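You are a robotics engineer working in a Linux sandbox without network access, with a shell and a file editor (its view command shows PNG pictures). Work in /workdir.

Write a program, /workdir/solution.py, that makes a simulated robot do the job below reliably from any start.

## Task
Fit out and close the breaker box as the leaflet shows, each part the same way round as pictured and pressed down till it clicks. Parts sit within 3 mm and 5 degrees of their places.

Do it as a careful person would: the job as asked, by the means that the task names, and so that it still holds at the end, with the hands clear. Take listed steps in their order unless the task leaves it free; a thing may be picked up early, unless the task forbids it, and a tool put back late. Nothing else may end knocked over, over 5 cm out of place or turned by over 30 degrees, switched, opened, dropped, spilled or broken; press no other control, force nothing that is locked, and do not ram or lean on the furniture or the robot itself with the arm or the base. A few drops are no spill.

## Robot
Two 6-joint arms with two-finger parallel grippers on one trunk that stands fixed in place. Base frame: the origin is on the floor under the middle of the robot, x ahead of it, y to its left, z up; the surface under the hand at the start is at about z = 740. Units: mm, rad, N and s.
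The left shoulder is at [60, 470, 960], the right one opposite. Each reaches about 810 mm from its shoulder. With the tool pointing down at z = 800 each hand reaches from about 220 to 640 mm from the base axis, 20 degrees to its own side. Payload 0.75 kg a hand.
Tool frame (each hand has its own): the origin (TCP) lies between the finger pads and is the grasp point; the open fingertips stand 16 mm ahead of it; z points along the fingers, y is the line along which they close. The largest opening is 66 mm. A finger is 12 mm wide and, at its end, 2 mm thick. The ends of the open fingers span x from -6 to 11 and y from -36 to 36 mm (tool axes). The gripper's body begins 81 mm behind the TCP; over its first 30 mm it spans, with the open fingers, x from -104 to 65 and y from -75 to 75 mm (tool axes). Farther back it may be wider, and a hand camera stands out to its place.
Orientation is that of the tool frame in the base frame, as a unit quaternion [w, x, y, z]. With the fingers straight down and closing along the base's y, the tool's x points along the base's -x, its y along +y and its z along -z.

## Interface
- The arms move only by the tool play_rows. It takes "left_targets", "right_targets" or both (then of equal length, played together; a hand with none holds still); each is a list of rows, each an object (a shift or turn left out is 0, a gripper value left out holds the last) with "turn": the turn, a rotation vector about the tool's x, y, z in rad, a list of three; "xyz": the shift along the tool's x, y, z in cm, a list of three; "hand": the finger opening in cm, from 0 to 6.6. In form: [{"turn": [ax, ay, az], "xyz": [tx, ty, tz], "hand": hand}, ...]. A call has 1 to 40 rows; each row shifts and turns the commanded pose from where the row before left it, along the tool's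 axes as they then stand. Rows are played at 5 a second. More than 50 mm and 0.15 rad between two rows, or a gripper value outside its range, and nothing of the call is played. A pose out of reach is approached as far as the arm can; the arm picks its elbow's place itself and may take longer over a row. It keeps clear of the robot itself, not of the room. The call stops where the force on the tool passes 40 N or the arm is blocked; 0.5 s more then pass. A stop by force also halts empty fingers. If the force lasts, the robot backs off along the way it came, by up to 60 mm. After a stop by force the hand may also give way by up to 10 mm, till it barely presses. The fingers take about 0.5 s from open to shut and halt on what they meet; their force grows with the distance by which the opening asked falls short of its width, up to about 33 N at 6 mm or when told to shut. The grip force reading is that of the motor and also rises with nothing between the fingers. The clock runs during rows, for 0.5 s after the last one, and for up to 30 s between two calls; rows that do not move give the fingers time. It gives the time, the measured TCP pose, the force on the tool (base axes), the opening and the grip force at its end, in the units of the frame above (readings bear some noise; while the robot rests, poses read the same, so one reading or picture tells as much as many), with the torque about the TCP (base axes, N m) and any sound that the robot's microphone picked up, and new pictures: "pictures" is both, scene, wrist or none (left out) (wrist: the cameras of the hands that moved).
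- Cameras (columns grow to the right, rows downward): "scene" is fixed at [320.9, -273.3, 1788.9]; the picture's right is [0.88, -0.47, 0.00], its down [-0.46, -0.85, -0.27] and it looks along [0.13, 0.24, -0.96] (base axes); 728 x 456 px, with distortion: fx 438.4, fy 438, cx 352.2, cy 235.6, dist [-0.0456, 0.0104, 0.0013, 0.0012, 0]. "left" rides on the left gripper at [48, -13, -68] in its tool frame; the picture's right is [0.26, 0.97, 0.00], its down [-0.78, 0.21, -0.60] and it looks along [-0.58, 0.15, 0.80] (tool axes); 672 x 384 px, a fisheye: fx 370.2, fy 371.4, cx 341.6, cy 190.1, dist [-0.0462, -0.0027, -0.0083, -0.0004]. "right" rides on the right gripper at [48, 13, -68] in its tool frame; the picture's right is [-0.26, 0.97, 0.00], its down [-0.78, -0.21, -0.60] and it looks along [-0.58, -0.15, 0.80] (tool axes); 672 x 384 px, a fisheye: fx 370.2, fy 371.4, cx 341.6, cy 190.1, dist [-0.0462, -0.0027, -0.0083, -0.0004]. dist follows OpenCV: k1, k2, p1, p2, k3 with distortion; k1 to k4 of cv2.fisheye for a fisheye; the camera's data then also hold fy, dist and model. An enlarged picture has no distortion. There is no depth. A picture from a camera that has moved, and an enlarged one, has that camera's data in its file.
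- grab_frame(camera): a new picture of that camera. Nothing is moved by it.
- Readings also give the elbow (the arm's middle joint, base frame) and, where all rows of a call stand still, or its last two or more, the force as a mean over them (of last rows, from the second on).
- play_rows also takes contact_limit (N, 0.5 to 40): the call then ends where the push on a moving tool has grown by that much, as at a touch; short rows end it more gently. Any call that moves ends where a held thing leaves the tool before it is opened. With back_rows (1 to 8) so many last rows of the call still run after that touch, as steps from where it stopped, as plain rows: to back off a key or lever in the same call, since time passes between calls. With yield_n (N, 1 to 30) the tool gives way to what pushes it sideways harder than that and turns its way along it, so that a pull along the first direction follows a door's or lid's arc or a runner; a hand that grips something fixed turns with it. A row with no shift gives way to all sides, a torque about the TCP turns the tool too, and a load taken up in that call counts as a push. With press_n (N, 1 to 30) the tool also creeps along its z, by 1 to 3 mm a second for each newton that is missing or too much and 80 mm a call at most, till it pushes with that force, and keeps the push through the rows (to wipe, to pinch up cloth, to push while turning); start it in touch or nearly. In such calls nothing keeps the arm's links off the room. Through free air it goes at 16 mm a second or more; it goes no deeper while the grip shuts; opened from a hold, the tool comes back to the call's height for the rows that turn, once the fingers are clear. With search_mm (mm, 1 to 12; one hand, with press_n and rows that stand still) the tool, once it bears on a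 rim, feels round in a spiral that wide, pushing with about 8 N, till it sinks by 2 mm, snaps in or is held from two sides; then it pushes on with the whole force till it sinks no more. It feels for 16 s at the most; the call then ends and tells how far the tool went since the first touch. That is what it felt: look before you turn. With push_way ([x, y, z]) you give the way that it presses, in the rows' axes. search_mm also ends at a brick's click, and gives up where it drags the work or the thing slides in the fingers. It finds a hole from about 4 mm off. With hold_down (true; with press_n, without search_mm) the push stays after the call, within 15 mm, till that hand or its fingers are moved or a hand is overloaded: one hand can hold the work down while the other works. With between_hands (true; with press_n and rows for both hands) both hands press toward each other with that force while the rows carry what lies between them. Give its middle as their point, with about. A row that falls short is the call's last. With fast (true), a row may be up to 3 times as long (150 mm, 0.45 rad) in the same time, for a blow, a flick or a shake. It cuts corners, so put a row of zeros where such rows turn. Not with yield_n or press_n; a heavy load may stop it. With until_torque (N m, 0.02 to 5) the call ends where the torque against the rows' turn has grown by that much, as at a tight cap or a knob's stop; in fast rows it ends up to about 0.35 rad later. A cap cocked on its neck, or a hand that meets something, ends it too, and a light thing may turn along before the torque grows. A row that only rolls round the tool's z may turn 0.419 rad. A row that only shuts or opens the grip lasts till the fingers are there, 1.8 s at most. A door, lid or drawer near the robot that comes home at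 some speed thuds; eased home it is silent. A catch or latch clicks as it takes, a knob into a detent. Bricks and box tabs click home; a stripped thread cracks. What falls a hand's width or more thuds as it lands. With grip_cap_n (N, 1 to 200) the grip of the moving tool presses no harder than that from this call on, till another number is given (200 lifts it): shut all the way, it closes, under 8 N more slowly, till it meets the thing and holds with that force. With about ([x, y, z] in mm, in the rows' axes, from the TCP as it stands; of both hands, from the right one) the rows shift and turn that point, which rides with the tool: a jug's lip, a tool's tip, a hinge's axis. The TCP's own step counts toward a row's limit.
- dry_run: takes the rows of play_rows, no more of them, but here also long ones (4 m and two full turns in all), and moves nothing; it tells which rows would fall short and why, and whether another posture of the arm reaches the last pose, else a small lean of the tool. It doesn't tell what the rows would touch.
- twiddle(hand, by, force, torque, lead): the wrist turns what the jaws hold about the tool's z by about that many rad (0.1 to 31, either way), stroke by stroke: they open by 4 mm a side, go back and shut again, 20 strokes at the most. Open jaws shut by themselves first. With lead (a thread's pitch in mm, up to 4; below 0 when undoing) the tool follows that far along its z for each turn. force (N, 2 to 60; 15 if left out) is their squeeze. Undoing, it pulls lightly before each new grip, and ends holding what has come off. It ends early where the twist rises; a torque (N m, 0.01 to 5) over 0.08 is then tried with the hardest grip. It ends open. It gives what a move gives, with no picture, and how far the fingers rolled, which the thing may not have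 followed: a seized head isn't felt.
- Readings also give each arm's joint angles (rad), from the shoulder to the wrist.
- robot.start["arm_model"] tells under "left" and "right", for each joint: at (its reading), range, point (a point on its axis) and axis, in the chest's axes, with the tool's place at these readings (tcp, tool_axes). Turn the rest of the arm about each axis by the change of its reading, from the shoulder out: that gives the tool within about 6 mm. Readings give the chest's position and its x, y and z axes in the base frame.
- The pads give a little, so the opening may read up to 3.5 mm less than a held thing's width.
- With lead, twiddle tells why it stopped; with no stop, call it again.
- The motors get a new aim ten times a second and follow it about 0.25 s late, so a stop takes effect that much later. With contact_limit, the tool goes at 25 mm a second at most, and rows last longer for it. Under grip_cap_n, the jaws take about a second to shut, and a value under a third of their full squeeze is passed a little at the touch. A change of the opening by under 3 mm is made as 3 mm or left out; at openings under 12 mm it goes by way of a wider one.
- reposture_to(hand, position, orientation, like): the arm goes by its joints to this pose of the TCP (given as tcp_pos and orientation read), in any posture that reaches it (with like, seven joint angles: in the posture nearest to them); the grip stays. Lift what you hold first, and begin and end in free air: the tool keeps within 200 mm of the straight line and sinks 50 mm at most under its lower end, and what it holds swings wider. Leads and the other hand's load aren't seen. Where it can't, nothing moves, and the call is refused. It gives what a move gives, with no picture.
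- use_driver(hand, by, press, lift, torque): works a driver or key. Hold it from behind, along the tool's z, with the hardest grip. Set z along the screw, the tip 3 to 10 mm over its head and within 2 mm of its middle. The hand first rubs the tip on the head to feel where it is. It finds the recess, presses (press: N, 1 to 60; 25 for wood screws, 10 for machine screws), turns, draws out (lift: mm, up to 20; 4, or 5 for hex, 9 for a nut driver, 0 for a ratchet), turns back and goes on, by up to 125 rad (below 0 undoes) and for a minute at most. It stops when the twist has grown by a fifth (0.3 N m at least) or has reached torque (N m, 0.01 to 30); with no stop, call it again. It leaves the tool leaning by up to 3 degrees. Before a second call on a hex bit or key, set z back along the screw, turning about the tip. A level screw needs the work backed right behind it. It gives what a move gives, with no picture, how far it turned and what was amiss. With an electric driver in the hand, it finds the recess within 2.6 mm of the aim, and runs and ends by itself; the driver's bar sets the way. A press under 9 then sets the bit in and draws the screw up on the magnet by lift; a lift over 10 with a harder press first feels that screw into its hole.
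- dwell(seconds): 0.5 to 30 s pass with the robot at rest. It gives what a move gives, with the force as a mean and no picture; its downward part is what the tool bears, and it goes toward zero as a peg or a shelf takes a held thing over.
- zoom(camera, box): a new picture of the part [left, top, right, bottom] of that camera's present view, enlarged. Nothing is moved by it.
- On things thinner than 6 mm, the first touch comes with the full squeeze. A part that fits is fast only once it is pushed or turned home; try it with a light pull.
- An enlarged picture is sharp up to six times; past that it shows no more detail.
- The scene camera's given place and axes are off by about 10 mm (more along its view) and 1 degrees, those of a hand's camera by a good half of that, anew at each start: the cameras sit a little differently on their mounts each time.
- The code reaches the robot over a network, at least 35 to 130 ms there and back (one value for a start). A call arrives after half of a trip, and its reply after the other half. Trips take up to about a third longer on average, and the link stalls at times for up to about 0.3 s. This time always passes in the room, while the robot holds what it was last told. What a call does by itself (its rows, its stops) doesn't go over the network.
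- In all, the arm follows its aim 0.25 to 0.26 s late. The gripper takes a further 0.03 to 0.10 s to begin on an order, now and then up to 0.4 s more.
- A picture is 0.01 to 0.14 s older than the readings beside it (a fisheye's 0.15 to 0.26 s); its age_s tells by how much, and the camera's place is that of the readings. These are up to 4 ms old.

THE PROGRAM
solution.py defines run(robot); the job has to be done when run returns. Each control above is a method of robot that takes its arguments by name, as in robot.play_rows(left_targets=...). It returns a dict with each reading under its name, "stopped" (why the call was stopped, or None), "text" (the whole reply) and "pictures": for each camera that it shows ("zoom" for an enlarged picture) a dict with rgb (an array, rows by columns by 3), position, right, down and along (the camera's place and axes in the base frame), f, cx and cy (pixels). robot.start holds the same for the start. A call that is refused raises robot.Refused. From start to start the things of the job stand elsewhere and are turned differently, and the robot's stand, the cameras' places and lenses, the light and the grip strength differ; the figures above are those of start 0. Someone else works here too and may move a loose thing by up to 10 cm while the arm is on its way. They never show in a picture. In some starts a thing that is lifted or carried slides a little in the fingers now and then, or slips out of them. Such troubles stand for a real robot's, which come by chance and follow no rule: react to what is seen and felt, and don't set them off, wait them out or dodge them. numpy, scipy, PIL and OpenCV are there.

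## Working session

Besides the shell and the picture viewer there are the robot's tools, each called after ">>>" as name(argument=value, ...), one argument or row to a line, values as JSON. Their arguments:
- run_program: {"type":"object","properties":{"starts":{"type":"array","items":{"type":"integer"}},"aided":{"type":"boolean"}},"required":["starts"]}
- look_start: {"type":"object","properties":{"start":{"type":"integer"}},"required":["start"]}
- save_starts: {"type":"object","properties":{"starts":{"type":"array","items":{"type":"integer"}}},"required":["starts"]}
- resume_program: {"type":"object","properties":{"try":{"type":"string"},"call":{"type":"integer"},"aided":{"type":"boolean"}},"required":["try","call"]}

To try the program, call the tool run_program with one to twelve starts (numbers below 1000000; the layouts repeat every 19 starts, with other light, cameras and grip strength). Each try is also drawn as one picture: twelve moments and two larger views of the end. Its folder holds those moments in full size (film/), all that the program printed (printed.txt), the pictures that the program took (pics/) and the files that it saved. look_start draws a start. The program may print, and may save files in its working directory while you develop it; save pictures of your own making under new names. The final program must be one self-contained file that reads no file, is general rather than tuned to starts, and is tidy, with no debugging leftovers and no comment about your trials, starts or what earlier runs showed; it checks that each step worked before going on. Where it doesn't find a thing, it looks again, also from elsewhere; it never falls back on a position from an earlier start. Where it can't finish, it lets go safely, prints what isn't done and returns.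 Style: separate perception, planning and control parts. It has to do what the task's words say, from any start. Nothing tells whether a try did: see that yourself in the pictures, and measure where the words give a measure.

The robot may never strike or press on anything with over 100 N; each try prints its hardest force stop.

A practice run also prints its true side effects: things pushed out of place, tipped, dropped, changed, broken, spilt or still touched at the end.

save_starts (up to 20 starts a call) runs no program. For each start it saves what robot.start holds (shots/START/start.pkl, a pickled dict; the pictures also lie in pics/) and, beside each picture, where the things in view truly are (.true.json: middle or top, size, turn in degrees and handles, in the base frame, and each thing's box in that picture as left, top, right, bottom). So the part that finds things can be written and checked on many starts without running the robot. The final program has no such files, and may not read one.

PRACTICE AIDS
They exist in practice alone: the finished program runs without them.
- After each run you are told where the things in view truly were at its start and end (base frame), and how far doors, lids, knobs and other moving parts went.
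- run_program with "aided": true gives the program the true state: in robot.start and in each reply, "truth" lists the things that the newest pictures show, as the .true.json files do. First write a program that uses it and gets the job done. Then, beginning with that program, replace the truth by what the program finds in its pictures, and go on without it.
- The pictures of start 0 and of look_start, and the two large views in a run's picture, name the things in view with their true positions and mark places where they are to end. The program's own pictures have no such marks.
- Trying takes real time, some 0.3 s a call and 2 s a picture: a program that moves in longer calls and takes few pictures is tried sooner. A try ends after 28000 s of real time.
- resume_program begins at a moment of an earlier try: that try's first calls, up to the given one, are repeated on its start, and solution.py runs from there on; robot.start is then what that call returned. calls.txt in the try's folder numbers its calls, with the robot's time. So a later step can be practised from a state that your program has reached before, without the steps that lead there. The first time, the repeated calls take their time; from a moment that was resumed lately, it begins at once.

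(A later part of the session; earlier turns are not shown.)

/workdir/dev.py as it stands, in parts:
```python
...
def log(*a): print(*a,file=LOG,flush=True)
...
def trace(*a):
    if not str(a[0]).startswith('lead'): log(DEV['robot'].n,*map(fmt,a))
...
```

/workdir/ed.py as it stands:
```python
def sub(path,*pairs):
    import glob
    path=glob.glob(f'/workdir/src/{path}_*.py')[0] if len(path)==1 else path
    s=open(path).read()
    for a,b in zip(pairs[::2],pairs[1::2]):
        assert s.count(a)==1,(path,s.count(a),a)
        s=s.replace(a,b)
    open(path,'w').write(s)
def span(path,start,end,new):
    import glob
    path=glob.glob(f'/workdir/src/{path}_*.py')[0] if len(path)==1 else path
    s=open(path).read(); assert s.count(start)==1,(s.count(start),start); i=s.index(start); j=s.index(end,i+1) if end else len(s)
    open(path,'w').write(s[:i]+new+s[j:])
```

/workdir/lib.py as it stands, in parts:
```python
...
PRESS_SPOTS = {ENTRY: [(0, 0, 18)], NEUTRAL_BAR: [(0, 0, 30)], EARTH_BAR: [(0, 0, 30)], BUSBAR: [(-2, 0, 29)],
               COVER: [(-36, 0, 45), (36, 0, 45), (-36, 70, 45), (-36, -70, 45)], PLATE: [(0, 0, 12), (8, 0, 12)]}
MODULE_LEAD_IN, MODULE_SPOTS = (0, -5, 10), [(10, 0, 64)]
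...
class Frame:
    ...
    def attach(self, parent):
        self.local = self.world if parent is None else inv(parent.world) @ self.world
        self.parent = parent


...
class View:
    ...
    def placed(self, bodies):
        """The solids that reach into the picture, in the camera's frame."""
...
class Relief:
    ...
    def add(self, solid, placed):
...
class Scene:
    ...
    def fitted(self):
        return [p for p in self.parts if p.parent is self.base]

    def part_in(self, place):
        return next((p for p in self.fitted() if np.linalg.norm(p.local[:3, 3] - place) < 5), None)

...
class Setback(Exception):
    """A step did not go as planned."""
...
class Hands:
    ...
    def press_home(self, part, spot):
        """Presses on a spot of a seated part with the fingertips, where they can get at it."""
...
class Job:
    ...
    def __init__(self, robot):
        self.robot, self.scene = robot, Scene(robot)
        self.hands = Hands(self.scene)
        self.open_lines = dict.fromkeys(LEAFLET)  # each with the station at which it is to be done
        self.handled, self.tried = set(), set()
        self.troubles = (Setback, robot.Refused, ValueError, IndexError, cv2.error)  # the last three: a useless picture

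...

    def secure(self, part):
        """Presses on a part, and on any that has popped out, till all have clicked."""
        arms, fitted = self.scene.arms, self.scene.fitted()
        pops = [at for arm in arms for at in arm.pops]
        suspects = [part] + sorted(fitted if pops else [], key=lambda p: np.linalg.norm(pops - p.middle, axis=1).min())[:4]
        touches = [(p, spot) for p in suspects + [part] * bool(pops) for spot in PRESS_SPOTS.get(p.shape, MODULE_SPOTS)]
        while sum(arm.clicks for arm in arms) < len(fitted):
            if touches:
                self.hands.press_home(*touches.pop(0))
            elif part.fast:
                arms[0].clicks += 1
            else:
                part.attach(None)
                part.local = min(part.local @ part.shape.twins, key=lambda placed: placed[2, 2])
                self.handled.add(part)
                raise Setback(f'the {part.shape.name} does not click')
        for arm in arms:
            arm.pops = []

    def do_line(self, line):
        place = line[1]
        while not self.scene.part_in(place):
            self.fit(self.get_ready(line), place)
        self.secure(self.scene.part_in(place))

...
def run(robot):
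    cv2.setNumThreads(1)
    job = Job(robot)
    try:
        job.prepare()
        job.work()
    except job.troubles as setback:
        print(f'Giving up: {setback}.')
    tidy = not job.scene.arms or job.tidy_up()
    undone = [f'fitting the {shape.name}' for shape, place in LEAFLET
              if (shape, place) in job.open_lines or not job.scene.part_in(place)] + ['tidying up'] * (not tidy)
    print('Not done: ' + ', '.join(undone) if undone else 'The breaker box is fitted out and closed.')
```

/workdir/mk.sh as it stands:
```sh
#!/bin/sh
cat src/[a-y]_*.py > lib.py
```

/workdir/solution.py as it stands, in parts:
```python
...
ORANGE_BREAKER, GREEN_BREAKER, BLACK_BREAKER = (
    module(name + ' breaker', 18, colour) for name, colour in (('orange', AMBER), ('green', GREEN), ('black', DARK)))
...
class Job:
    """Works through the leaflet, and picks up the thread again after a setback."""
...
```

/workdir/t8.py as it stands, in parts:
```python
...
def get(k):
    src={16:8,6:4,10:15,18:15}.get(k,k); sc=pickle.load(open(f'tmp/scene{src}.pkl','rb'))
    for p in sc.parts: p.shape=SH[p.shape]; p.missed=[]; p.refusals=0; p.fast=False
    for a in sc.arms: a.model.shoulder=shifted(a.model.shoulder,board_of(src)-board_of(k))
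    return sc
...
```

```bash
cd /workdir && cp -r src bak/src054 && cat ed.py t9.py fake.py; sed -n 303,313p src/b_models.py; grep -n "\.fast\|\.clicks" src/*.py | cut -c1-150
```

```text
def sub(path,*pairs):
    import glob
    path=glob.glob(f'/workdir/src/{path}_*.py')[0] if len(path)==1 else path
    s=open(path).read()
    for a,b in zip(pairs[::2],pairs[1::2]):
        assert s.count(a)==1,(path,s.count(a),a)
        s=s.replace(a,b)
    open(path,'w').write(s)
def span(path,start,end,new):
    import glob
    path=glob.glob(f'/workdir/src/{path}_*.py')[0] if len(path)==1 else path
    s=open(path).read(); assert s.count(start)==1,(s.count(start),start); i=s.index(start); j=s.index(end,i+1) if end else len(s)
    open(path,'w').write(s[:i]+new+s[j:])
from t8 import *
def desc(T): 
    return 'l%d'%round(np.arccos(-T[2,2])/DEG)
for k in [int(a) for a in sys.argv[1:]] or RUNS:
    sc=get(k); t=time.process_time(); S=plan_stations(sc); out=[]
    for (sh,g),st in S.items():
        if st is not sc.base.local and apart(st,sc.base.local)[0]>5: out.append('[%d]'%round(55-st[0,3]))
        for _ in range(6):
            tr=st is not sc.base.local and plan_clearing(sc,st,{l:S[l] for l in LEAFLET[LEAFLET.index((sh,g)):]})
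            if not tr: break
            p=tr.part; out.append('clear:'+p.shape.name[:3]+'%.0f'%tr.cost); done=False
            while not done: p.local,done=tr.put(tr.take(p.world))
        sc.base.local=st
        c=[(Transfer(Room(sc.relief(p)),sc.arms,p,st@pose(g)@sh.twins,True),p) for p in sc.loose(sh)]
        tr,p=min(c,key=lambda c:c[0].take(c[1].world).cost); s=sh.name[:3]+':'
        for i in range(5):
            h=tr.take(p.world)
            if not np.isfinite(h.cost):
                s+='NUDGE'
                try: plan_nudge(sc,tr); p.local=plan_nudge.outcome; continue
                except Setback: s+='FAIL'; break
            if i==0: s+='%.0f'%h.cost
            place,done=tr.put(h); s+=h.arm.name[0].upper()+('(%s>%s w%d)'%(desc(p.world@h.grasp),desc(place@h.grasp),round(h.width)) if len(sys.argv)>1 else ''); p.local=place
            if done: break
        out.append(s); p.parent=sc.base; p.local=pose(g)
    print(k,'%.0fs'%(time.process_time()-t),*out)
# offline robot that serves zooms from saved tiles
from lib import *
from util import *
class Fake:
    def __init__(s,run):
        S=load(f'runs/{run}/survey.pkl'); s.S=S; s.n=0; s.b=board_of(int(run.split('start')[1])); s.truth=S[0]['truth']
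        s.start=dict(S[0].get('start',{})); s.start['pictures']=dict(s.start.get('pictures',{}),scene=S[0])
        s.tiles=sorted([t for t in S[1:] if t['label'] not in('left','right')],key=lambda t:t['f'])
    def zoom(s,camera,box):
        s.n+=1; g=s.S[0]; K=np.array([[g['f'],0,g['cx']],[0,g['fy'],g['cy']],[0,0,1]]); D=np.array(g['dist']); C=camera_pose(g)
        l,t,r,b=box; p=cv2.undistortPoints(np.array([[(l+r)/2,(t+b)/2],[l,t],[r,t],[l,b],[r,b]],float)[:,None],K,D)[:,0]; p=np.c_[p,np.ones(5)]
        R=np.eye(3); q=abs(p-p[0]).max(0); f=min(364/q[0],226/q[1]); cx,cy=363.5-f*p[0,0],226-f*p[0,1]
        U,V=np.meshgrid(np.arange(728.),np.arange(453.)); rays=np.stack([(U-cx)/f,(V-cy)/f,U*0+1],-1)@R.T
        px=cv2.projectPoints(rays[::8,::8].reshape(-1,3),0*X,0*X,K,D)[0].reshape(57,91,2); px=cv2.remap(px.astype(np.float32),np.float32(U/8),np.float32(V/8),1,borderMode=cv2.BORDER_REPLICATE)
        im=cv2.remap(g['rgb'],px,None,1); W=rays@C[:3,:3].T
        for t in s.tiles:
            c=W[::16,::16]@camera_pose(t)[:3,:3]
            if not((abs(c[...,0]/c[...,2]*t['f']+t['cx']-364)<420)&(abs(c[...,1]/c[...,2]*t['f']+t['cy']-226)<280)).any(): continue
            c=W@camera_pose(t)[:3,:3]; u=np.float32(t['f']*c[...,0]/c[...,2]+t['cx']); v=np.float32(t['f']*c[...,1]/c[...,2]+t['cy']); ok=(u>0)&(v>0)&(u<727)&(v<452)
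            src=t['rgb'] if t['f']<1.3*f else cv2.GaussianBlur(t['rgb'],(0,0),0.45*t['f']/f); im[ok]=cv2.remap(src,u,v,1)[ok]
        A=C[:3,:3]@R
        return {'pictures':{'zoom':dict(rgb=im,f=f,cx=cx,cy=cy,position=g['position'],right=A[:,0],down=A[:,1],along=A[:,2])}}
LEAD_INS = {ENTRY: (0, 0, 22), NEUTRAL_BAR: (0, 0, 12), EARTH_BAR: (0, 0, 12), BUSBAR: (0, 0, 12),
            COVER: (0, 0, 15), PLATE: (0, -4, 6)}
PRESS_SPOTS = {ENTRY: [(0, 0, 18)], NEUTRAL_BAR: [(0, 0, 30)], EARTH_BAR: [(0, 0, 30)], BUSBAR: [(-2, 0, 29)],
               COVER: [(-36, 0, 45), (36, 0, 45), (-36, 70, 45), (-36, -70, 45)], PLATE: [(0, 0, 12), (8, 0, 12)]}
MODULE_LEAD_IN, MODULE_SPOTS = (0, -5, 10), [(10, 0, 64)]
FIRST_PUSHES = {COVER: 10, PLATE: 26}

# Where a part is aimed, try by try.  One in the row clicks only right against its neighbour.
BIASES = np.array([(0, 0, 0), (-0.5, 0, 0), (0.5, 0, 0), (-1, 0, 0)])
ROW_BIASES = np.array([(0, 0.5, 0), (0, 2, 0), (-0.5, 0, 0), (0.5, 3.5, 0)])
PLATE_BIASES = np.array([(0, 0.4, 0), (-0.5, 0.8, 0), (0.5, 0, 0), (-1, 0.4, 0)])
src/e_search.py:239:        self.fast = False     # whether it has withstood a pull
src/h_arm.py:43:        self.clicks, self.pops, self.load = 0, [], None
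src/h_arm.py:90:        self.clicks += sounds.count('snap') - sounds.count('pop')
src/h_arm.py:237:            if self.clicks > clicks or self.miss(goal, point)[2] < -self.DEEPEST:
src/i_skills.py:151:                part.parent, part.local, part.fast = self.scene.base, seats[0], True
src/i_skills.py:243:        if arm.clicks == clicks and in_row and (circled or gap.any()):
src/i_skills.py:250:        if arm.clicks <= clicks and arm.miss(goal, point)[2] < -arm.DEEPEST:
src/i_skills.py:256:        part, shape, clicks, pops = arm.load, arm.load.shape, arm.clicks, len(arm.pops)
src/i_skills.py:270:            refused = arm.clicks == clicks and len(arm.pops) == pops
src/i_skills.py:273:            if arm.clicks > clicks or went_in and (not refused or shape is COVER or stubborn and self.seems_seated(arm, seat)):
src/i_skills.py:288:            height, clicks = self.hover(arm, tool, 0), arm.clicks
src/j_job.py:108:        while sum(arm.clicks for arm in arms) < len(fitted):
src/j_job.py:111:            elif part.fast:
src/j_job.py:112:                arms[0].clicks += 1
```

```bash
cd /workdir && cat src/f_scene.py
```

```text
# ======================================================================================
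# Perception: the whole scene
# ======================================================================================

class Scene:
    """What lies where, as far as the cameras have shown it."""

    AREA = np.array([[-230, -540], [310, 500]])       # what the scene camera is asked to show
    WORKSPACE = np.array([[-230, -540], [310, 452]])  # beyond this the hands keep high, whatever it shows

    def __init__(self, robot):
        self.robot, self.lens = robot, robot.start['pictures']['scene']
        self.board = Frame(pose(), None, board_solids())
        self.base = Part(BASE, NEST)
        self.parts, self.arms, self.phantoms = [self.base], [], []
        self.camera = Camera(shifted(camera_pose(self.lens), [-520, 0, -748]), Frame(pose()))
        self.fixtures = Relief([self.board]).heights

    @property
    def robot_pose(self):
        return self.camera.world @ inv(camera_pose(self.lens))

    def loose(self, shape=None):
        return [p for p in self.parts if p.parent is None and (p.shape is shape if shape else p is not self.base)]

    def fitted(self):
        return [p for p in self.parts if p.parent is self.base]

    def part_in(self, place):
        return next((p for p in self.fitted() if np.linalg.norm(p.local[:3, 3] - place) < 5), None)

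    def bodies(self, without=None):
        things = [p for p in self.parts if without not in p.chain()]
        return [self.board] + things + [f for arm in self.arms for f in arm.fingers + arm.links]

    def relief(self, without=None):
        hands = {arm.hand for arm in self.arms} | {without}
        return Relief([p for p in self.parts if hands.isdisjoint(p.chain())], self.fixtures)

    def zoom(self, low, high):
        """A picture from the scene camera of a block of space; None if that lies outside its view."""
        lens, size = self.lens, np.array(self.lens['rgb'].shape[1::-1])
        points = apply(inv(self.camera.world), list(itertools.product(*zip(low, high))))
        matrix = np.array([[lens['f'], 0, lens['cx']], [0, lens.get('fy', lens['f']), lens['cy']], [0, 0, 1]])
        pixels = cv2.projectPoints(points, 0 * X, 0 * X, matrix, np.array(lens.get('dist', np.zeros(5))))[0][:, 0]
        first, last = np.clip([pixels.min(0), pixels.max(0)], 0, size)
        if (last - first).min() < 8:
            return None
        extent = np.maximum(last - first, size / 6)
        first = np.clip((first + last - extent) / 2, 0, size - extent)
        return self.robot.zoom(camera='scene', box=[int(v) for v in (*first, *(first + extent))])['pictures']['zoom']

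    def find_board(self):
        """Works out the scene camera's pose over the board, and returns how well that fits."""
        origin, bodies = self.camera.parent, self.bodies()
        align(View(self.zoom((-260, -480, 0), (260, 480, 0)), self.camera), bodies, origin, spread((60, 60, 15), (1, 1, 2)))
        views = [View(self.zoom((-170, y - 150, 0), (170, y + 150, 0)), self.camera) for y in (-280, 0, 280)]
        results = []
        for axis, count in ((Y, 4), (X, 2), (Y, 4)):  # One rail passes for another, so the fit is begun in many places.
            for start in shifted(origin.local, np.outer(np.arange(-count, count + 1), 12.5 * axis)):
                origin.local = start
                refine(views, bodies, bodies, {origin: (start, spread(15, 1.5))}, (12, 8, 8, 5, 3, 2, 2))
                results.append((agreement(views, bodies, bodies)[0], origin.local))
            fit, origin.local = max(results, key=lambda r: r[0])
        trace('board', *sorted({round(r[0], 2) for r in results})[-5:])
        self.results = results  # DEV
        return fit

    def follow_board(self, view):
        """Tells from a view straight down whether the board has slid, and corrects the camera's and arms' places."""
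        camera, before, bodies = view.camera, view.camera.local, self.bodies()
        old_fit = agreement([view], bodies, [self.board])[0]
        refine([view], bodies, [self.board], {camera: (before, spread((8, 8, 0.1), (0.002, 0.002, 1)))}, (20, 12, 8, 5, 3, 2))
        move = camera.local @ inv(before)
        trace('  board?', old_fit, agreement([view], bodies, [self.board])[0], move[:3, 3], rotvec(move)[2] / DEG)
        if agreement([view], bodies, [self.board])[0] < max(1.3 * old_fit, 0.2):
            camera.local = before
            return False
        self.camera.parent.local = move @ self.camera.parent.local
        for arm in self.arms:
            arm.model.carry(move)
            arm.place_frames()
        return True

    def find_base(self):
        """Looks from above whether the base has slid, and where to."""
        base, bodies, rng = self.base, self.bodies(), np.random.default_rng(0)
        view = View(self.zoom(base.middle - (130, 170, 0), base.middle + (130, 170, 0)), self.camera)
        traced, before = [base] + self.fitted(), base.local
        results = [(0.2, before)]
        top = next((p for p in traced if p.shape is COVER), base)
        evidence, seeds = Evidence(view, self.bodies(base)), before[None]
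        for size in (1, 0.4, 0.15, 0.06):
            steps = rng.normal(size=(1000, 3)) * (30, 30, 8 * DEG) * size
            poses = np.repeat(seeds, 1000 // len(seeds), 0) @ pose(steps * (X + Y), Rotation.from_rotvec(steps * Z).as_matrix())
            seeds = poses[np.argsort(-evidence.score(top.shape, poses @ inv(before) @ top.world, 1.5))[:10]]
        for base.local, tilt in ((before, 0.2), (seeds[0], 1)):
            leeway = base.leeway((4, 4, 1.5 * tilt), (tilt, tilt, 2))
            refine([view], bodies, traced, {base: (base.local, leeway)}, (12, 8, 8, 5, 3, 2))
            results.append((agreement([view], bodies, traced)[0] / (1 + tilt / 10), base.local))
        base.local = max(results, key=lambda r: r[0])[1]
        trace('  base?', *[r[0] for r in results[1:]], (base.local - before)[:3, 3], base, view)
        shift, turn = apart(before, base.local)
        if shift < 1.8 and turn < 1.2 * DEG:
            base.local = before

    def mosaic(self):
        """The table from the scene camera as if that looked straight down, a millimetre to a pixel."""
        (x0, y0), (x1, y1) = self.AREA
        x, y, height = self.camera.world[:3, 3]
        camera = Camera(pose([x, y, height], np.array([Y, X, -Z]).T))
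        camera.tint = self.camera.tint
        rgb = np.zeros((x1 - x0, y1 - y0, 3), np.uint8)
        for rows, columns in itertools.product(np.array_split(np.arange(x0, x1), 2), np.array_split(np.arange(y0, y1), 4)):
            tile = self.zoom((rows[0], columns[0], 0), (rows[-1], columns[-1], 0))
            if tile is not None:
                points = apply(inv(self.camera.world), rows[:, None, None] * X + columns[:, None] * Y)
                pixels = tile['f'] * points[..., :2] / points[..., 2:] + (tile['cx'], tile['cy'])
                rgb[np.ix_(rows - x0, columns - y0)] = sample(tile['rgb'], pixels)
        return View({'rgb': rgb, 'f': height, 'cx': y - y0, 'cy': x - x0}, camera)

    def missing(self, shape):
        return sum(s is shape for s, _ in LEAFLET) + (shape is BASE) - sum(p.shape is shape for p in self.parts)

    def discover(self, view):
        """Looks in a view for the parts that are not accounted for."""
        for shape in 2 * LARGEST_FIRST:
            for material in dict.fromkeys((shape.mark, shape.material)):
                if self.missing(shape):
                    self.parts += self.look_for(shape, material, view, self.missing(shape))

    def discover_best(self, views):
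        """The same in several views.  A shadow may pass for a part, so only the best finds count."""
        known, finds = len(self.parts), []
        for view in views:
            self.discover(view)
            trace('  search', view, *[(p, p.fit) for p in self.parts[known:]])
            finds += self.parts[known:]
            del self.parts[known:]
        for part in sorted(finds, key=lambda p: -p.fit):
            if self.missing(part.shape) and not part.rivals(self.parts[known:]):
                self.parts.append(part)

    def look_for(self, shape, material, view, count):
        heights, evidence, finds = self.relief().without_ridges(), Evidence(view, self.bodies(), 2), []
        ambiguous = any(self.missing(other) for other in LARGEST_FIRST if other is not shape and other.radius == shape.radius)
        guesses = [guess_poses(shape, material, evidence, heights, pixel)
                   for pixel in evidence.leads(shape, material, count + 3)] + guess_stands(shape, evidence)
        for score, seeds in sorted(guesses, key=lambda guess: -guess[0]):
            trace('lead', shape.name, seeds[0][:3, 3].round(), score)
            if score < 0.4 or sum(p.fit > 0.12 + 0.2 * score for p in finds) >= count:
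                break
            part = Part(shape, seeds[0])
            part.close_up = self.zoom(part.middle - shape.radius, part.middle + shape.radius * (X + Y))
            views = [View(part.close_up, self.camera)] if part.close_up else []
            views += [view] if view.camera.parent or not views else []
            fit, mark = locate(part, views, self.bodies(), heights, seeds)
            fit *= near_board(part.middle) * (mark > 0.3 or not ambiguous)
            fit *= 0.5 if apply(part.world, shape.corners)[:, 2].min() > 30 and abs(part.middle[1]) > 130 else 1
            misled = sum(np.linalg.norm(part.middle - at) < 20 for at in self.phantoms)
            part.local, part.fit = max(part.local @ shape.twins, key=lambda placed: placed[2, 2]), fit / 2 ** misled
            if fit > 0.17 and misled < 2 and all(part.fit > p.fit for p in part.rivals(finds)):
                finds = [p for p in finds if p not in part.rivals(finds)] + [part]
        return sorted(finds, key=lambda p: -p.fit)[:count]

    def strays(self, view):
        """The lying parts that a view does not show where they were."""
        bodies = self.bodies()
        evidence, result = Evidence(view, bodies, 2), []
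        for part in self.loose():
            cells = cv2.erode(np.uint8(evidence.owners == bodies.index(part)), disc(0.8)) > 0
            cells &= cv2.dilate(np.uint8(evidence.materials == OTHER), disc(6)) == 0
            wrong = (evidence.explained[cells] < 0.15).sum() / (cells.sum() + 6)
            trace('    stray?', part.shape.name, cells.sum(), wrong) if wrong > 0.2 else 0
            if wrong > (0.25 if part.shape is COVER else 0.45):
                result.append(part)
        return result

    def overview(self):
        return View(self.zoom((-200, -440, 0), (220, 420, 0)), self.camera)

    def confirm(self, part):
        """Fits a lying part to a new close-up.  Returns whether it may be there: one that is hidden may."""
        part.close_up = self.zoom(part.middle - part.shape.radius, part.middle + part.shape.radius * (X + Y))
        if part.close_up:
            view = View(part.close_up, self.camera)
            if Evidence(view, self.bodies(part)).support(part)[0] > 0.45:
                return self.relocate(part, [view])
        part.close_up = None
        return True

    def dismiss(self, part):
        """Forgets a part that is not there, or no longer, and notes the place so as not to be misled again."""
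        self.parts.remove(part)
        self.phantoms.append(part.middle)

    def relocate(self, part, views):
        before, others = part.local, self.bodies(part)
        fit = locate(part, views, others, self.relief(part).without_ridges(), np.array([before] * 5))[0]
        found = fit > 0.13 and agreement(views[:1], others + [part], [part], 4)[0] > 0.2
        part.local = part.shape.nearest(part.local, before) if found else before
        return found

    def survey(self, doubtful=()):
        """Finds the parts that are missing or have moved; the doubtful ones get a close look."""
        view = self.mosaic()
        if self.follow_board(view):
            doubtful = self.loose()
        self.find_base()
        for part in [p for p in self.loose() if p in doubtful] + [p for p in self.strays(view) if p not in doubtful]:
            if not self.confirm(part):
                self.parts.remove(part)
        self.discover(view)
        self.map_surroundings(view)
        trace('survey', view, *self.loose())
        return view  # DEV

    def map_surroundings(self, view):
        """Marks as tall whatever stands beside the board, all beyond the workspace, and the robot's stand."""
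        evidence, places = Evidence(view, self.bodies(), 2), Relief.places()
        foreign = evidence.explained < 0.2
        foreign &= np.maximum(view.likeness(YELLOW, evidence.grid), view.likeness(PINE, evidence.grid)) <= view.likeness(
            WHITE, evidence.grid) + 0.1
        x, y = np.moveaxis(view.on_plane(evidence.grid, 0)[..., :2], -1, 0)
        foreign &= (x > -190) & ((x > 175) | (abs(y) > 425))
        _, labels, stats, _ = cv2.connectedComponentsWithStats(cv2.morphologyEx(np.uint8(foreign), cv2.MORPH_OPEN, disc(2)))
        foreign = np.uint8((labels > 0) & (stats[labels, cv2.CC_STAT_AREA] > 400))
        foreign = sample(cv2.morphologyEx(foreign, cv2.MORPH_CLOSE, disc(10)), (places - self.AREA[0])[..., ::-1] / 2) > 0
        x = places[..., 0]
        foreign |= (x > -200) & ((places < self.WORKSPACE[0]) | (places > self.WORKSPACE[1])).any(-1)
        heights = np.where(foreign, 80 + 1.8 * np.maximum(x - 200, 0), -8)
        stand = apply(self.robot_pose, [210, 0, 845])
        heights[x < stand[0]] = stand[2]
        self.fixtures = Relief([self.board], np.float32(heights)).heights


def find_fingers(arm, view):
    """Tells the arm's model how its camera sits on its mount, if the outlines of both fingers can be fitted."""
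    model, results = arm.model, []
    offsets = sorted(itertools.product((0, -1, 1), (0, -1, 1), range(-3, 4)), key=np.linalg.norm)
    for start in [model.mount] + list(model.nominal[1] @ pose(np.multiply(offsets, (7, 7, 9)))):
        arm.camera.local = start
        information = refine([view], arm.fingers, arm.fingers, {arm.camera: (start, spread((7, 7, 12), 0.7))},
                             (40, 30, 20, 12, 8, 5, 3, 2) if results else (5, 3, 2, 2))
        results.append((min(agreement([view], arm.fingers, [f])[0] for f in arm.fingers), arm.camera.local, information))
        if results[-1][0] > 0.33:
            break
    fit, mount, information = max(results, key=lambda r: r[0])
    trace('fingers', arm.name, fit, len(results), difference(model.nominal[1], mount)[:3])
    if fit > 0.24:
        model.add_mount(mount, information)
    arm.place_frames()


def glance(scene, arm, base_doubt=1):
    """A view from the hand's camera, by which the arm's model and the base's pose are corrected."""
    picture = scene.robot.zoom(camera=arm.name, box=[75, 0, 615, 200])['pictures']['zoom']
    view, model, base = View(picture, arm.camera, arm.links), arm.model, scene.base
    if len(model.mounts) < 3 and not arm.load:
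        find_fingers(arm, view)
    bodies, doubt = scene.bodies(), model.doubt(arm.q)
    traced = [scene.board, base] + [p for p in scene.fitted() if p.shape.material == WHITE]
    priors = {arm.hand: (arm.tool, 2 * doubt),
              base: (base.local, base_doubt ** 2 * base.leeway((0.8, 0.8, 0.15), (0.1, 0.15, 0.4)))}
    if np.trace(doubt[:3, :3]) + 150 ** 2 * np.trace(doubt[3:, 3:]) > 5 ** 2:
        align(view, bodies, arm.hand, doubt)
    information = refine([view], bodies, traced, priors, (12 * base_doubt, 12, 8, 5, 3, 2))
    fit, count = agreement([view], bodies, traced)
    trace('glance', arm.name, fit, count, (arm.tool - priors[arm.hand][0])[:3, 3], 'base', base.local[:3, 3], rotvec(base.local) / DEG)
    if fit > 0.2 and count > 40:
        shared = information[:6, 6:] @ np.linalg.solve(information[6:, 6:] + np.linalg.inv(priors[base][1]), information[6:, :6])
        model.add_sighting(arm.q, arm.tool, information[:6, :6] - shared)
        arm.correction = (arm.q, difference(model.forward(arm.q), arm.camera.world @ inv(model.mount)))
    else:
        base.local = priors[base][0]
    arm.place_frames()
    return view


def check_way_round(scene, part, view):
    """Turns the busbar, whose sides look much alike, end for end if the views so far speak for that."""
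    bodies, fits = scene.bodies(), []
    ways = part.local @ BUSBAR_WAYS
    for way in ways:
        fits.append(0)
        for start in way @ pose(np.outer((-1.6, 0, 1.6), X)):
            part.local = start
            refine([view], bodies, [part], {part: (start, part.leeway((1.5, 1.5, 1), 3))}, (12, 8, 5, 3, 2), 4)
            fits[-1] = max(fits[-1], agreement([view], bodies, [part], 4)[0])
    margin = part.margin + fits[0] - fits[1]
    trace('  way round', *fits, margin)
    part.local, part.margin = ways[int(margin < 0)], abs(margin)
    if margin < 0:
        part.gripped = part.local


def refit_held(scene, part, view):
    """Finds how a part sits between the fingers, where it can swing and slide, downward above all."""
    others, shape, hand, results = scene.bodies(part), part.shape, part.parent.world, []
    evidence, rng = Evidence(view, others, 5), np.random.default_rng(0)
    seeds = sunk = pose(np.outer((0, -10, -20, -30), hand[2, :3])) @ part.gripped
    for size in (1, 0.5, 0.25, 0.12):
        steps = rng.normal(size=(800 // len(seeds), len(seeds), 3)) * (6, 22 * DEG, 6) * size
        swings = Rotation.from_rotvec((steps * Y).reshape(-1, 3)).as_matrix().reshape(*steps.shape, 3)
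        poses = (pose(TIP + steps * (X + Z), swings) @ pose(-TIP) @ seeds).reshape(-1, 4, 4)
        seeds = poses[np.argsort(-evidence.score(shape, hand @ poses, 1.5))[:10]]
    for start, play in [(part.gripped, 0.6), (seeds[0], 1.5)] + [(placed, 3) for placed in sunk]:
        carry, part.local = adjoint(inv(start) @ pose(TIP)), start
        leeway = carry @ spread((play, 0.4, play), (1, 2 + play, 1)) @ carry.T
        refine([view], others + [part], [part], {part: (start, leeway)}, (12, 8, 5, 3, 2) if play < 2 else (24, 16, 8, 5, 3, 2))
        slide = hand[:3, :3] @ (apply(start, shape.middle) - apply(part.gripped, shape.middle))
        oddness = np.linalg.norm(slide / (25, 25, 25 if slide[2] > 0 else 70)) + apart(start, part.gripped)[1]
        if not results or within_solids(apply_all(inv(part.local)[None], TIP[None]), shape.solids, 4).any():
            results.append((agreement([view], others + [part], [part])[0] / (1 + oddness), part.local))
    trace('  held', *[r[0] for r in results], '|', *[apart(part.gripped, r[1])[0] for r in results])
    (fit, part.local), (best_fit, best) = results[0], max(results, key=lambda r: r[0])
    if best_fit > 1.25 * fit + 0.03:
        part.local = part.gripped = best
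    if face_mark(part, [evidence]):
        part.gripped = part.local
```

```bash
cd /workdir && python3 - <<'EOF'
from ed import *
span('j','    def secure(self, part):','    def do_line','''    def clicks_owed(self):
        """How many of the parts in the base have not clicked, or have popped out again."""
        return len(self.scene.fitted()) - sum(arm.clicks for arm in self.scene.arms)

    def secure(self, part):
        """Presses on a part, and on those near which something has popped out, till all have clicked."""
        pops = [at for arm in self.scene.arms for at in arm.pops]
        others = [p for p in self.scene.fitted() if pops and p is not part]
        suspects = [part] + sorted(others, key=lambda p: np.linalg.norm(pops - p.middle, axis=1).min())
        for suspect in suspects[:3] + suspects + suspects[:3] if part.fast else suspects[:2] + suspects[:4]:
            for spot in PRESS_SPOTS.get(suspect.shape, MODULE_SPOTS):
                if self.clicks_owed() > self.clicks_waived:
                    self.hands.press_home(suspect, spot)
        if self.clicks_owed() > self.clicks_waived and not part.fast:
            part.attach(None)
            part.local = min(part.local @ part.shape.twins, key=lambda placed: placed[2, 2])
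            self.handled.add(part)
            raise Setback(f'the {part.shape.name} does not click')
        self.clicks_waived = self.clicks_owed()
        trace('SETBACK clicks waived', self.clicks_waived) if self.clicks_waived else 0
        for arm in self.scene.arms:
            arm.pops = []

''')
sub('j','''        self.handled, self.tried = set(), set()
''','''        self.handled, self.tried, self.clicks_waived = set(), set(), 0
''','''              if (shape, place) in job.open_lines or not job.scene.part_in(place)] + ['tidying up'] * (not tidy)
''','''              if (shape, place) in job.open_lines or not job.scene.part_in(place)]
    undone += ['getting every fitted part to click'] * (job.clicks_owed() > 0) + ['tidying up'] * (not tidy)
''')
EOF
cat t8.py; cat dev.py | tail -60; cat mkdev.sh
```

```text
from t4 import *
SH={s.name:s for s in LARGEST_FIRST}
def get(k):
    src={16:8,6:4,10:15,18:15}.get(k,k); sc=pickle.load(open(f'tmp/scene{src}.pkl','rb'))
    for p in sc.parts: p.shape=SH[p.shape]; p.missed=[]; p.refusals=0; p.fast=False
    for a in sc.arms: a.model.shoulder=shifted(a.model.shoulder,board_of(src)-board_of(k))
    return sc
if __name__=='__main__':
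  print([len(grasps_of(s)[0]) for s in LARGEST_FIRST]); seen=set()
  for k in range(19):
    if BOARDS[k] in seen: continue
    seen.add(BOARDS[k])
    for s in (0,40,75,130):
        sc=get(k); sc.parts=[sc.base]; sc.base.local=drawn_out(s) if s<100 else shifted(NEST,[-s,0,6]); out=[]; worst=0
        for sh,g in LEAFLET:
            room=Room(sc.relief()); c=room.fitting_costs(sc.arms,sh,sc.base.world@pose(g)@sh.twins).min((0,2)); out.append('/'.join('%.0f'%v if v<99 else '-' for v in c)); worst=max(worst,c.min())
            p=Part(sh,pose(g)); p.parent=sc.base; sc.parts.append(p)
        print(BOARDS[k],'%3d'%s,*out)
        if worst<6: break
    def __init__(s,robot): s.r=robot; s.start=robot.start; s.Refused=robot.Refused; s.n=0; s.truth=robot.start.get('truth'); s.last=robot.start; s.b=s.truth and ([np.array(t['centre'])-((0,0,0) if 'board' in t['name'] else (55,0,19)) for t in s.truth if 'breaker box' in t['name']]+[np.array(t['centre'])-(-65,280,35) for t in s.truth if 'orange' in t['name']]+[np.zeros(3)])[0]
    def __getstate__(s): return dict(n=s.n,truth=s.truth,b=s.b)
    def __setstate__(s,d): s.__dict__.update(d)
    def __getattr__(s,k):
        if k.startswith('_') or k=='r': raise AttributeError(k)
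        def f(**kw):
            t=time.time(); r=getattr(s.r,k)(**kw); s.n+=1; TIMES[k]=TIMES.get(k,0)+np.array([1,time.time()-t])
            if r.get('truth'): s.truth=r['truth']
            if k not in('zoom','grab_frame'):
                s.last=r; odd=[l for l in r['text'].split('\n')[1:] if not any(w in l.split(':')[0] for w in s.KNOWN)]
                if odd or r['stopped']: log('   !!',s.n,odd,r['stopped'])
            if os.path.exists('STOP') or os.path.exists('/workdir/STOP'): raise SystemError('stopped by hand')
            return r
        return f
def overlay(view,bodies,traced=None,spacing=5,flip=True):
    im=view.rgb.copy(); o=view.outline(bodies,traced or bodies,spacing)
    if len(o):
        for p in view.pixels(o.in_camera()): cv2.circle(im,(int(round(p[0]*16)),int(round(p[1]*16))),10,(255,0,255),-1,cv2.LINE_AA,4)
    return im[::-1,::-1] if flip else im
def shape_named(n): return [s for s in LARGEST_FIRST if s.name==n][0]
def picklable():
    import types; m=types.ModuleType(__name__); m.__dict__.update(globals()); sys.modules[__name__]=m; copyreg.pickle(Shape,lambda s:(shape_named,(s.name,)))
def fmt(a):
    R=DEV['robot']
    if isinstance(a,(float,np.floating)): return f'{a:.2f}'
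    if isinstance(a,Part):
        s=f'<{a.shape.name[:7]} {a.middle.round(0)} t{np.arccos(np.clip(a.world[2,2],-1,1))/DEG:.0f}'; T=[t for t in R.truth or [] if a.shape.name.split()[0] in t['name']]
        if T:
            t=min(T,key=lambda t:np.linalg.norm(t['centre']-R.b-a.middle)); s+=f"/{t['tilt']:.0f} err {a.middle-t['centre']+R.b}"
            if t['tilt']<20: s+=' dy%.0f'%((np.arctan2(a.world[1,0],a.world[0,0])/DEG-t['yaw'])%180-90)
        return s+'>'
    if isinstance(a,View):
        sc=DEV['job'].scene; cv2.imwrite(f'v{R.n:04d}.jpg',overlay(a,sc.bodies())[...,::-1])
        pickle.dump(dict(cam=a.camera.world,tint=a.camera.tint,parts=[(p.shape.name,p.world,p.parent is not None) for p in sc.parts],arms=[(m.tool,m.opening,m.camera is a.camera) for m in sc.arms]),open(f's{R.n:04d}.pkl','wb')); return f'v{R.n}'
    if isinstance(a,Job):
        pickle.dump(a,open(f'job{R.n}.pkl','wb')); return f"t={R.last['t']:.0f} real={time.time()-T0:.0f} cpu={time.process_time():.0f} mem={resource.getrusage(0).ru_maxrss//1024}"
    if isinstance(a,tuple): return ' '.join(map(fmt,a))
    return str(a)
def trace(*a):
    if not str(a[0]).startswith('lead'): log(DEV['robot'].n,*map(fmt,a))
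RESUME=None
JL=open('joints.txt','w'); real_send=Arm.send
def send(s,aims,opening=None,still=0):
    q0,a0=s.q,s.aim
    try: real_send(s,aims,opening,still)
    finally: print(s.robot.n,s.side,sys._getframe(2).f_code.co_name,len(aims),still,int(s.load is not None),*['%.4f'%v for v in np.r_[q0,a0,s.aim,s.q,s.force]],file=JL,flush=True)
Arm.send=send
real_run=run; real_init=Job.__init__
def init(s,robot): DEV['job']=s; real_init(s,robot)
Job.__init__=init
def run(robot):
    picklable()
    try:
        if RESUME:
            job=DEV['job']=pickle.load(open('/workdir/runs/'+RESUME,'rb')); R=DEV['robot']=job.robot; R.r=robot; R.last=R.start=robot.start; R.Refused=robot.Refused
            job.work(); job.tidy_up()
        else:
            R=DEV['robot']=Spy(robot); real_run(R)
    except Exception: log(traceback.format_exc()); print('CRASH')
    log('END',TIMES)
#!/bin/sh
./mk.sh; (echo "import os; os.environ['OPENBLAS_NUM_THREADS']='1'"; cat lib.py dev.py; echo "cv2.setNumThreads(1)"; [ -n "$1" ] && echo "RESUME='$1'") > solution.py; python3 -m pyflakes solution.py 2>/dev/null | head; python3 -c "import ast;ast.parse(open('solution.py').read())"
```

```bash
cd /workdir && ./mk.sh && ls tmp/scene*.pkl | tr '\n' ' ' && sed -e 's/^for k in \[int(a) for a in sys.argv\[1:\]\] or RUNS:/def get2(k,b):\n    sc=get(k)\n    for a in sc.arms: a.model.shoulder=shifted(a.model.shoulder,board_of(k)-np.r_[b,board_of(k)[2]])\n    return sc\nfor k,b in [(8,(590,-80)),(5,(590,-30)),(9,(590,20)),(12,(540,-80)),(11,(540,-80)),(0,(490,-80)),(2,(440,20)),(4,(390,20)),(17,(540,120))]:/' -e 's/sc=get(k); t=/sc=get2(k,b); t=/' -e "s/print(k,'%/print(k,b,'%/" t9.py > tmp/t9b.py && timeout 550 python3 - < tmp/t9b.py 2>&1 | tail -20 | cut -c1-260
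```

```text
tmp/scene0.pkl tmp/scene1.pkl tmp/scene11.pkl tmp/scene12.pkl tmp/scene13.pkl tmp/scene14.pkl tmp/scene15.pkl tmp/scene17.pkl tmp/scene2.pkl tmp/scene3.pkl tmp/scene4.pkl tmp/scene5.pkl tmp/scene7.pkl tmp/scene8.pkl tmp/scene9.pkl Traceback (most recent call last):
  File "<stdin>", line 1, in <module>
  File "/workdir/t8.py", line 1, in <module>
    from t4 import *
  File "/workdir/t4.py", line 4, in <module>
    L=open('tmp/t4_%s.log'%sys.argv[1],'w')
                           ~~~~~~~~^^^
IndexError: list index out of range
```

```bash
cd /workdir && timeout 550 python3 - x < tmp/t9b.py 2>&1 | tail -20 | sed -E 's/\([^)]*\)//g' | cut -c1-260
```

```text
8  27s [70] cab:6RR cab:4RR [145] clear:bus2 neu:5R [110] clear:ora8 clear:bla9 clear:bla11 ear:4R mai:NUDGENUDGELLL saf:NUDGEFAIL ora:2R bla:1R bla:2R [70] gre:8LR gre:8LR bus:2R cov:2R bla:3R bla:7R
5  39s [40] cab:7R cab:5RR [145] clear:neu0 clear:neu0 clear:neu0 clear:neu0 clear:neu0 clear:neu0 neu:NUDGENUDGENUDGENUDGENUDGE [110] clear:gre10 clear:gre9 clear:bus2 ear:7RR mai:2L saf:NUDGEFAIL ora:14LL bla:18LL bla:26LL gre:2R gre:1R bus:4L cov:2R bla:3R 
9  25s cab:10RL cab:9RR [145] clear:neu7 clear:bus2 neu:3L ear:3R [110] mai:23LLLL saf:NUDGELRLL [145] ora:4L bla:5L bla:8LL [110] gre:19LL gre:NUDGENUDGENUDGENUDGER bus:2R cov:4R bla:4R bla:4R
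12  16s cab:6RR cab:5RR [110] clear:bus2 neu:4R [70] ear:1R mai:NUDGELL saf:39LLLLL ora:5LR bla:5LR bla:5LR gre:5LR gre:5LR bus:2R cov:1R bla:2R bla:2R
11  18s cab:6RR cab:5RR [110] clear:bus2 neu:4R [70] ear:4R mai:7L saf:34LLLLL ora:5LR bla:5LR bla:5LR gre:5LR gre:5LR bus:2R cov:1R bla:2R bla:2R
0  16s cab:1R cab:5RR [70] clear:bus10 neu:3R ear:1R mai:16LLLL saf:20LLLL [0] ora:5LR bla:3R bla:5LR gre:2R gre:5LR bus:2R cov:1R bla:2R bla:2R
2  22s cab:6RL cab:8RRR neu:8RL ear:3R mai:1L saf:9LR ora:3L bla:3L bla:5LR gre:4R gre:5LR bus:2L cov:2R bla:2R bla:2R
4  11s cab:1R cab:0R neu:4RL ear:2R mai:5LL saf:5LR ora:2L bla:2L bla:2L gre:3R gre:3L bus:2L cov:1R bla:1R bla:2R
17  20s cab:4RL cab:8RRL [70] neu:8RL ear:5RL mai:11LLL saf:13LRLL ora:2L bla:2L bla:3L gre:3L gre:4L bus:1L cov:10R bla:8RL bla:10R
```

```bash
cd /workdir && ./mkdev.sh && cat >> solution.py <<'EOF'
if os.getcwd().endswith(('start242','start243')):
    real_secure=Job.secure
    def secure(s,part):
        if part.shape is BLACK_BREAKER and not DEV.get('faked'):
            DEV['faked']=1; a=s.scene.arms[0]; a.clicks-=1; a.pops.append(part.middle+24*Z); log('HOOK fake pop')
        real_secure(s,part)
    Job.secure=secure
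EOF
df -h /workdir | tail -1; du -sh runs
```

```text
/dev/vda        252G   39G   44G  47% /
36G	runs
```

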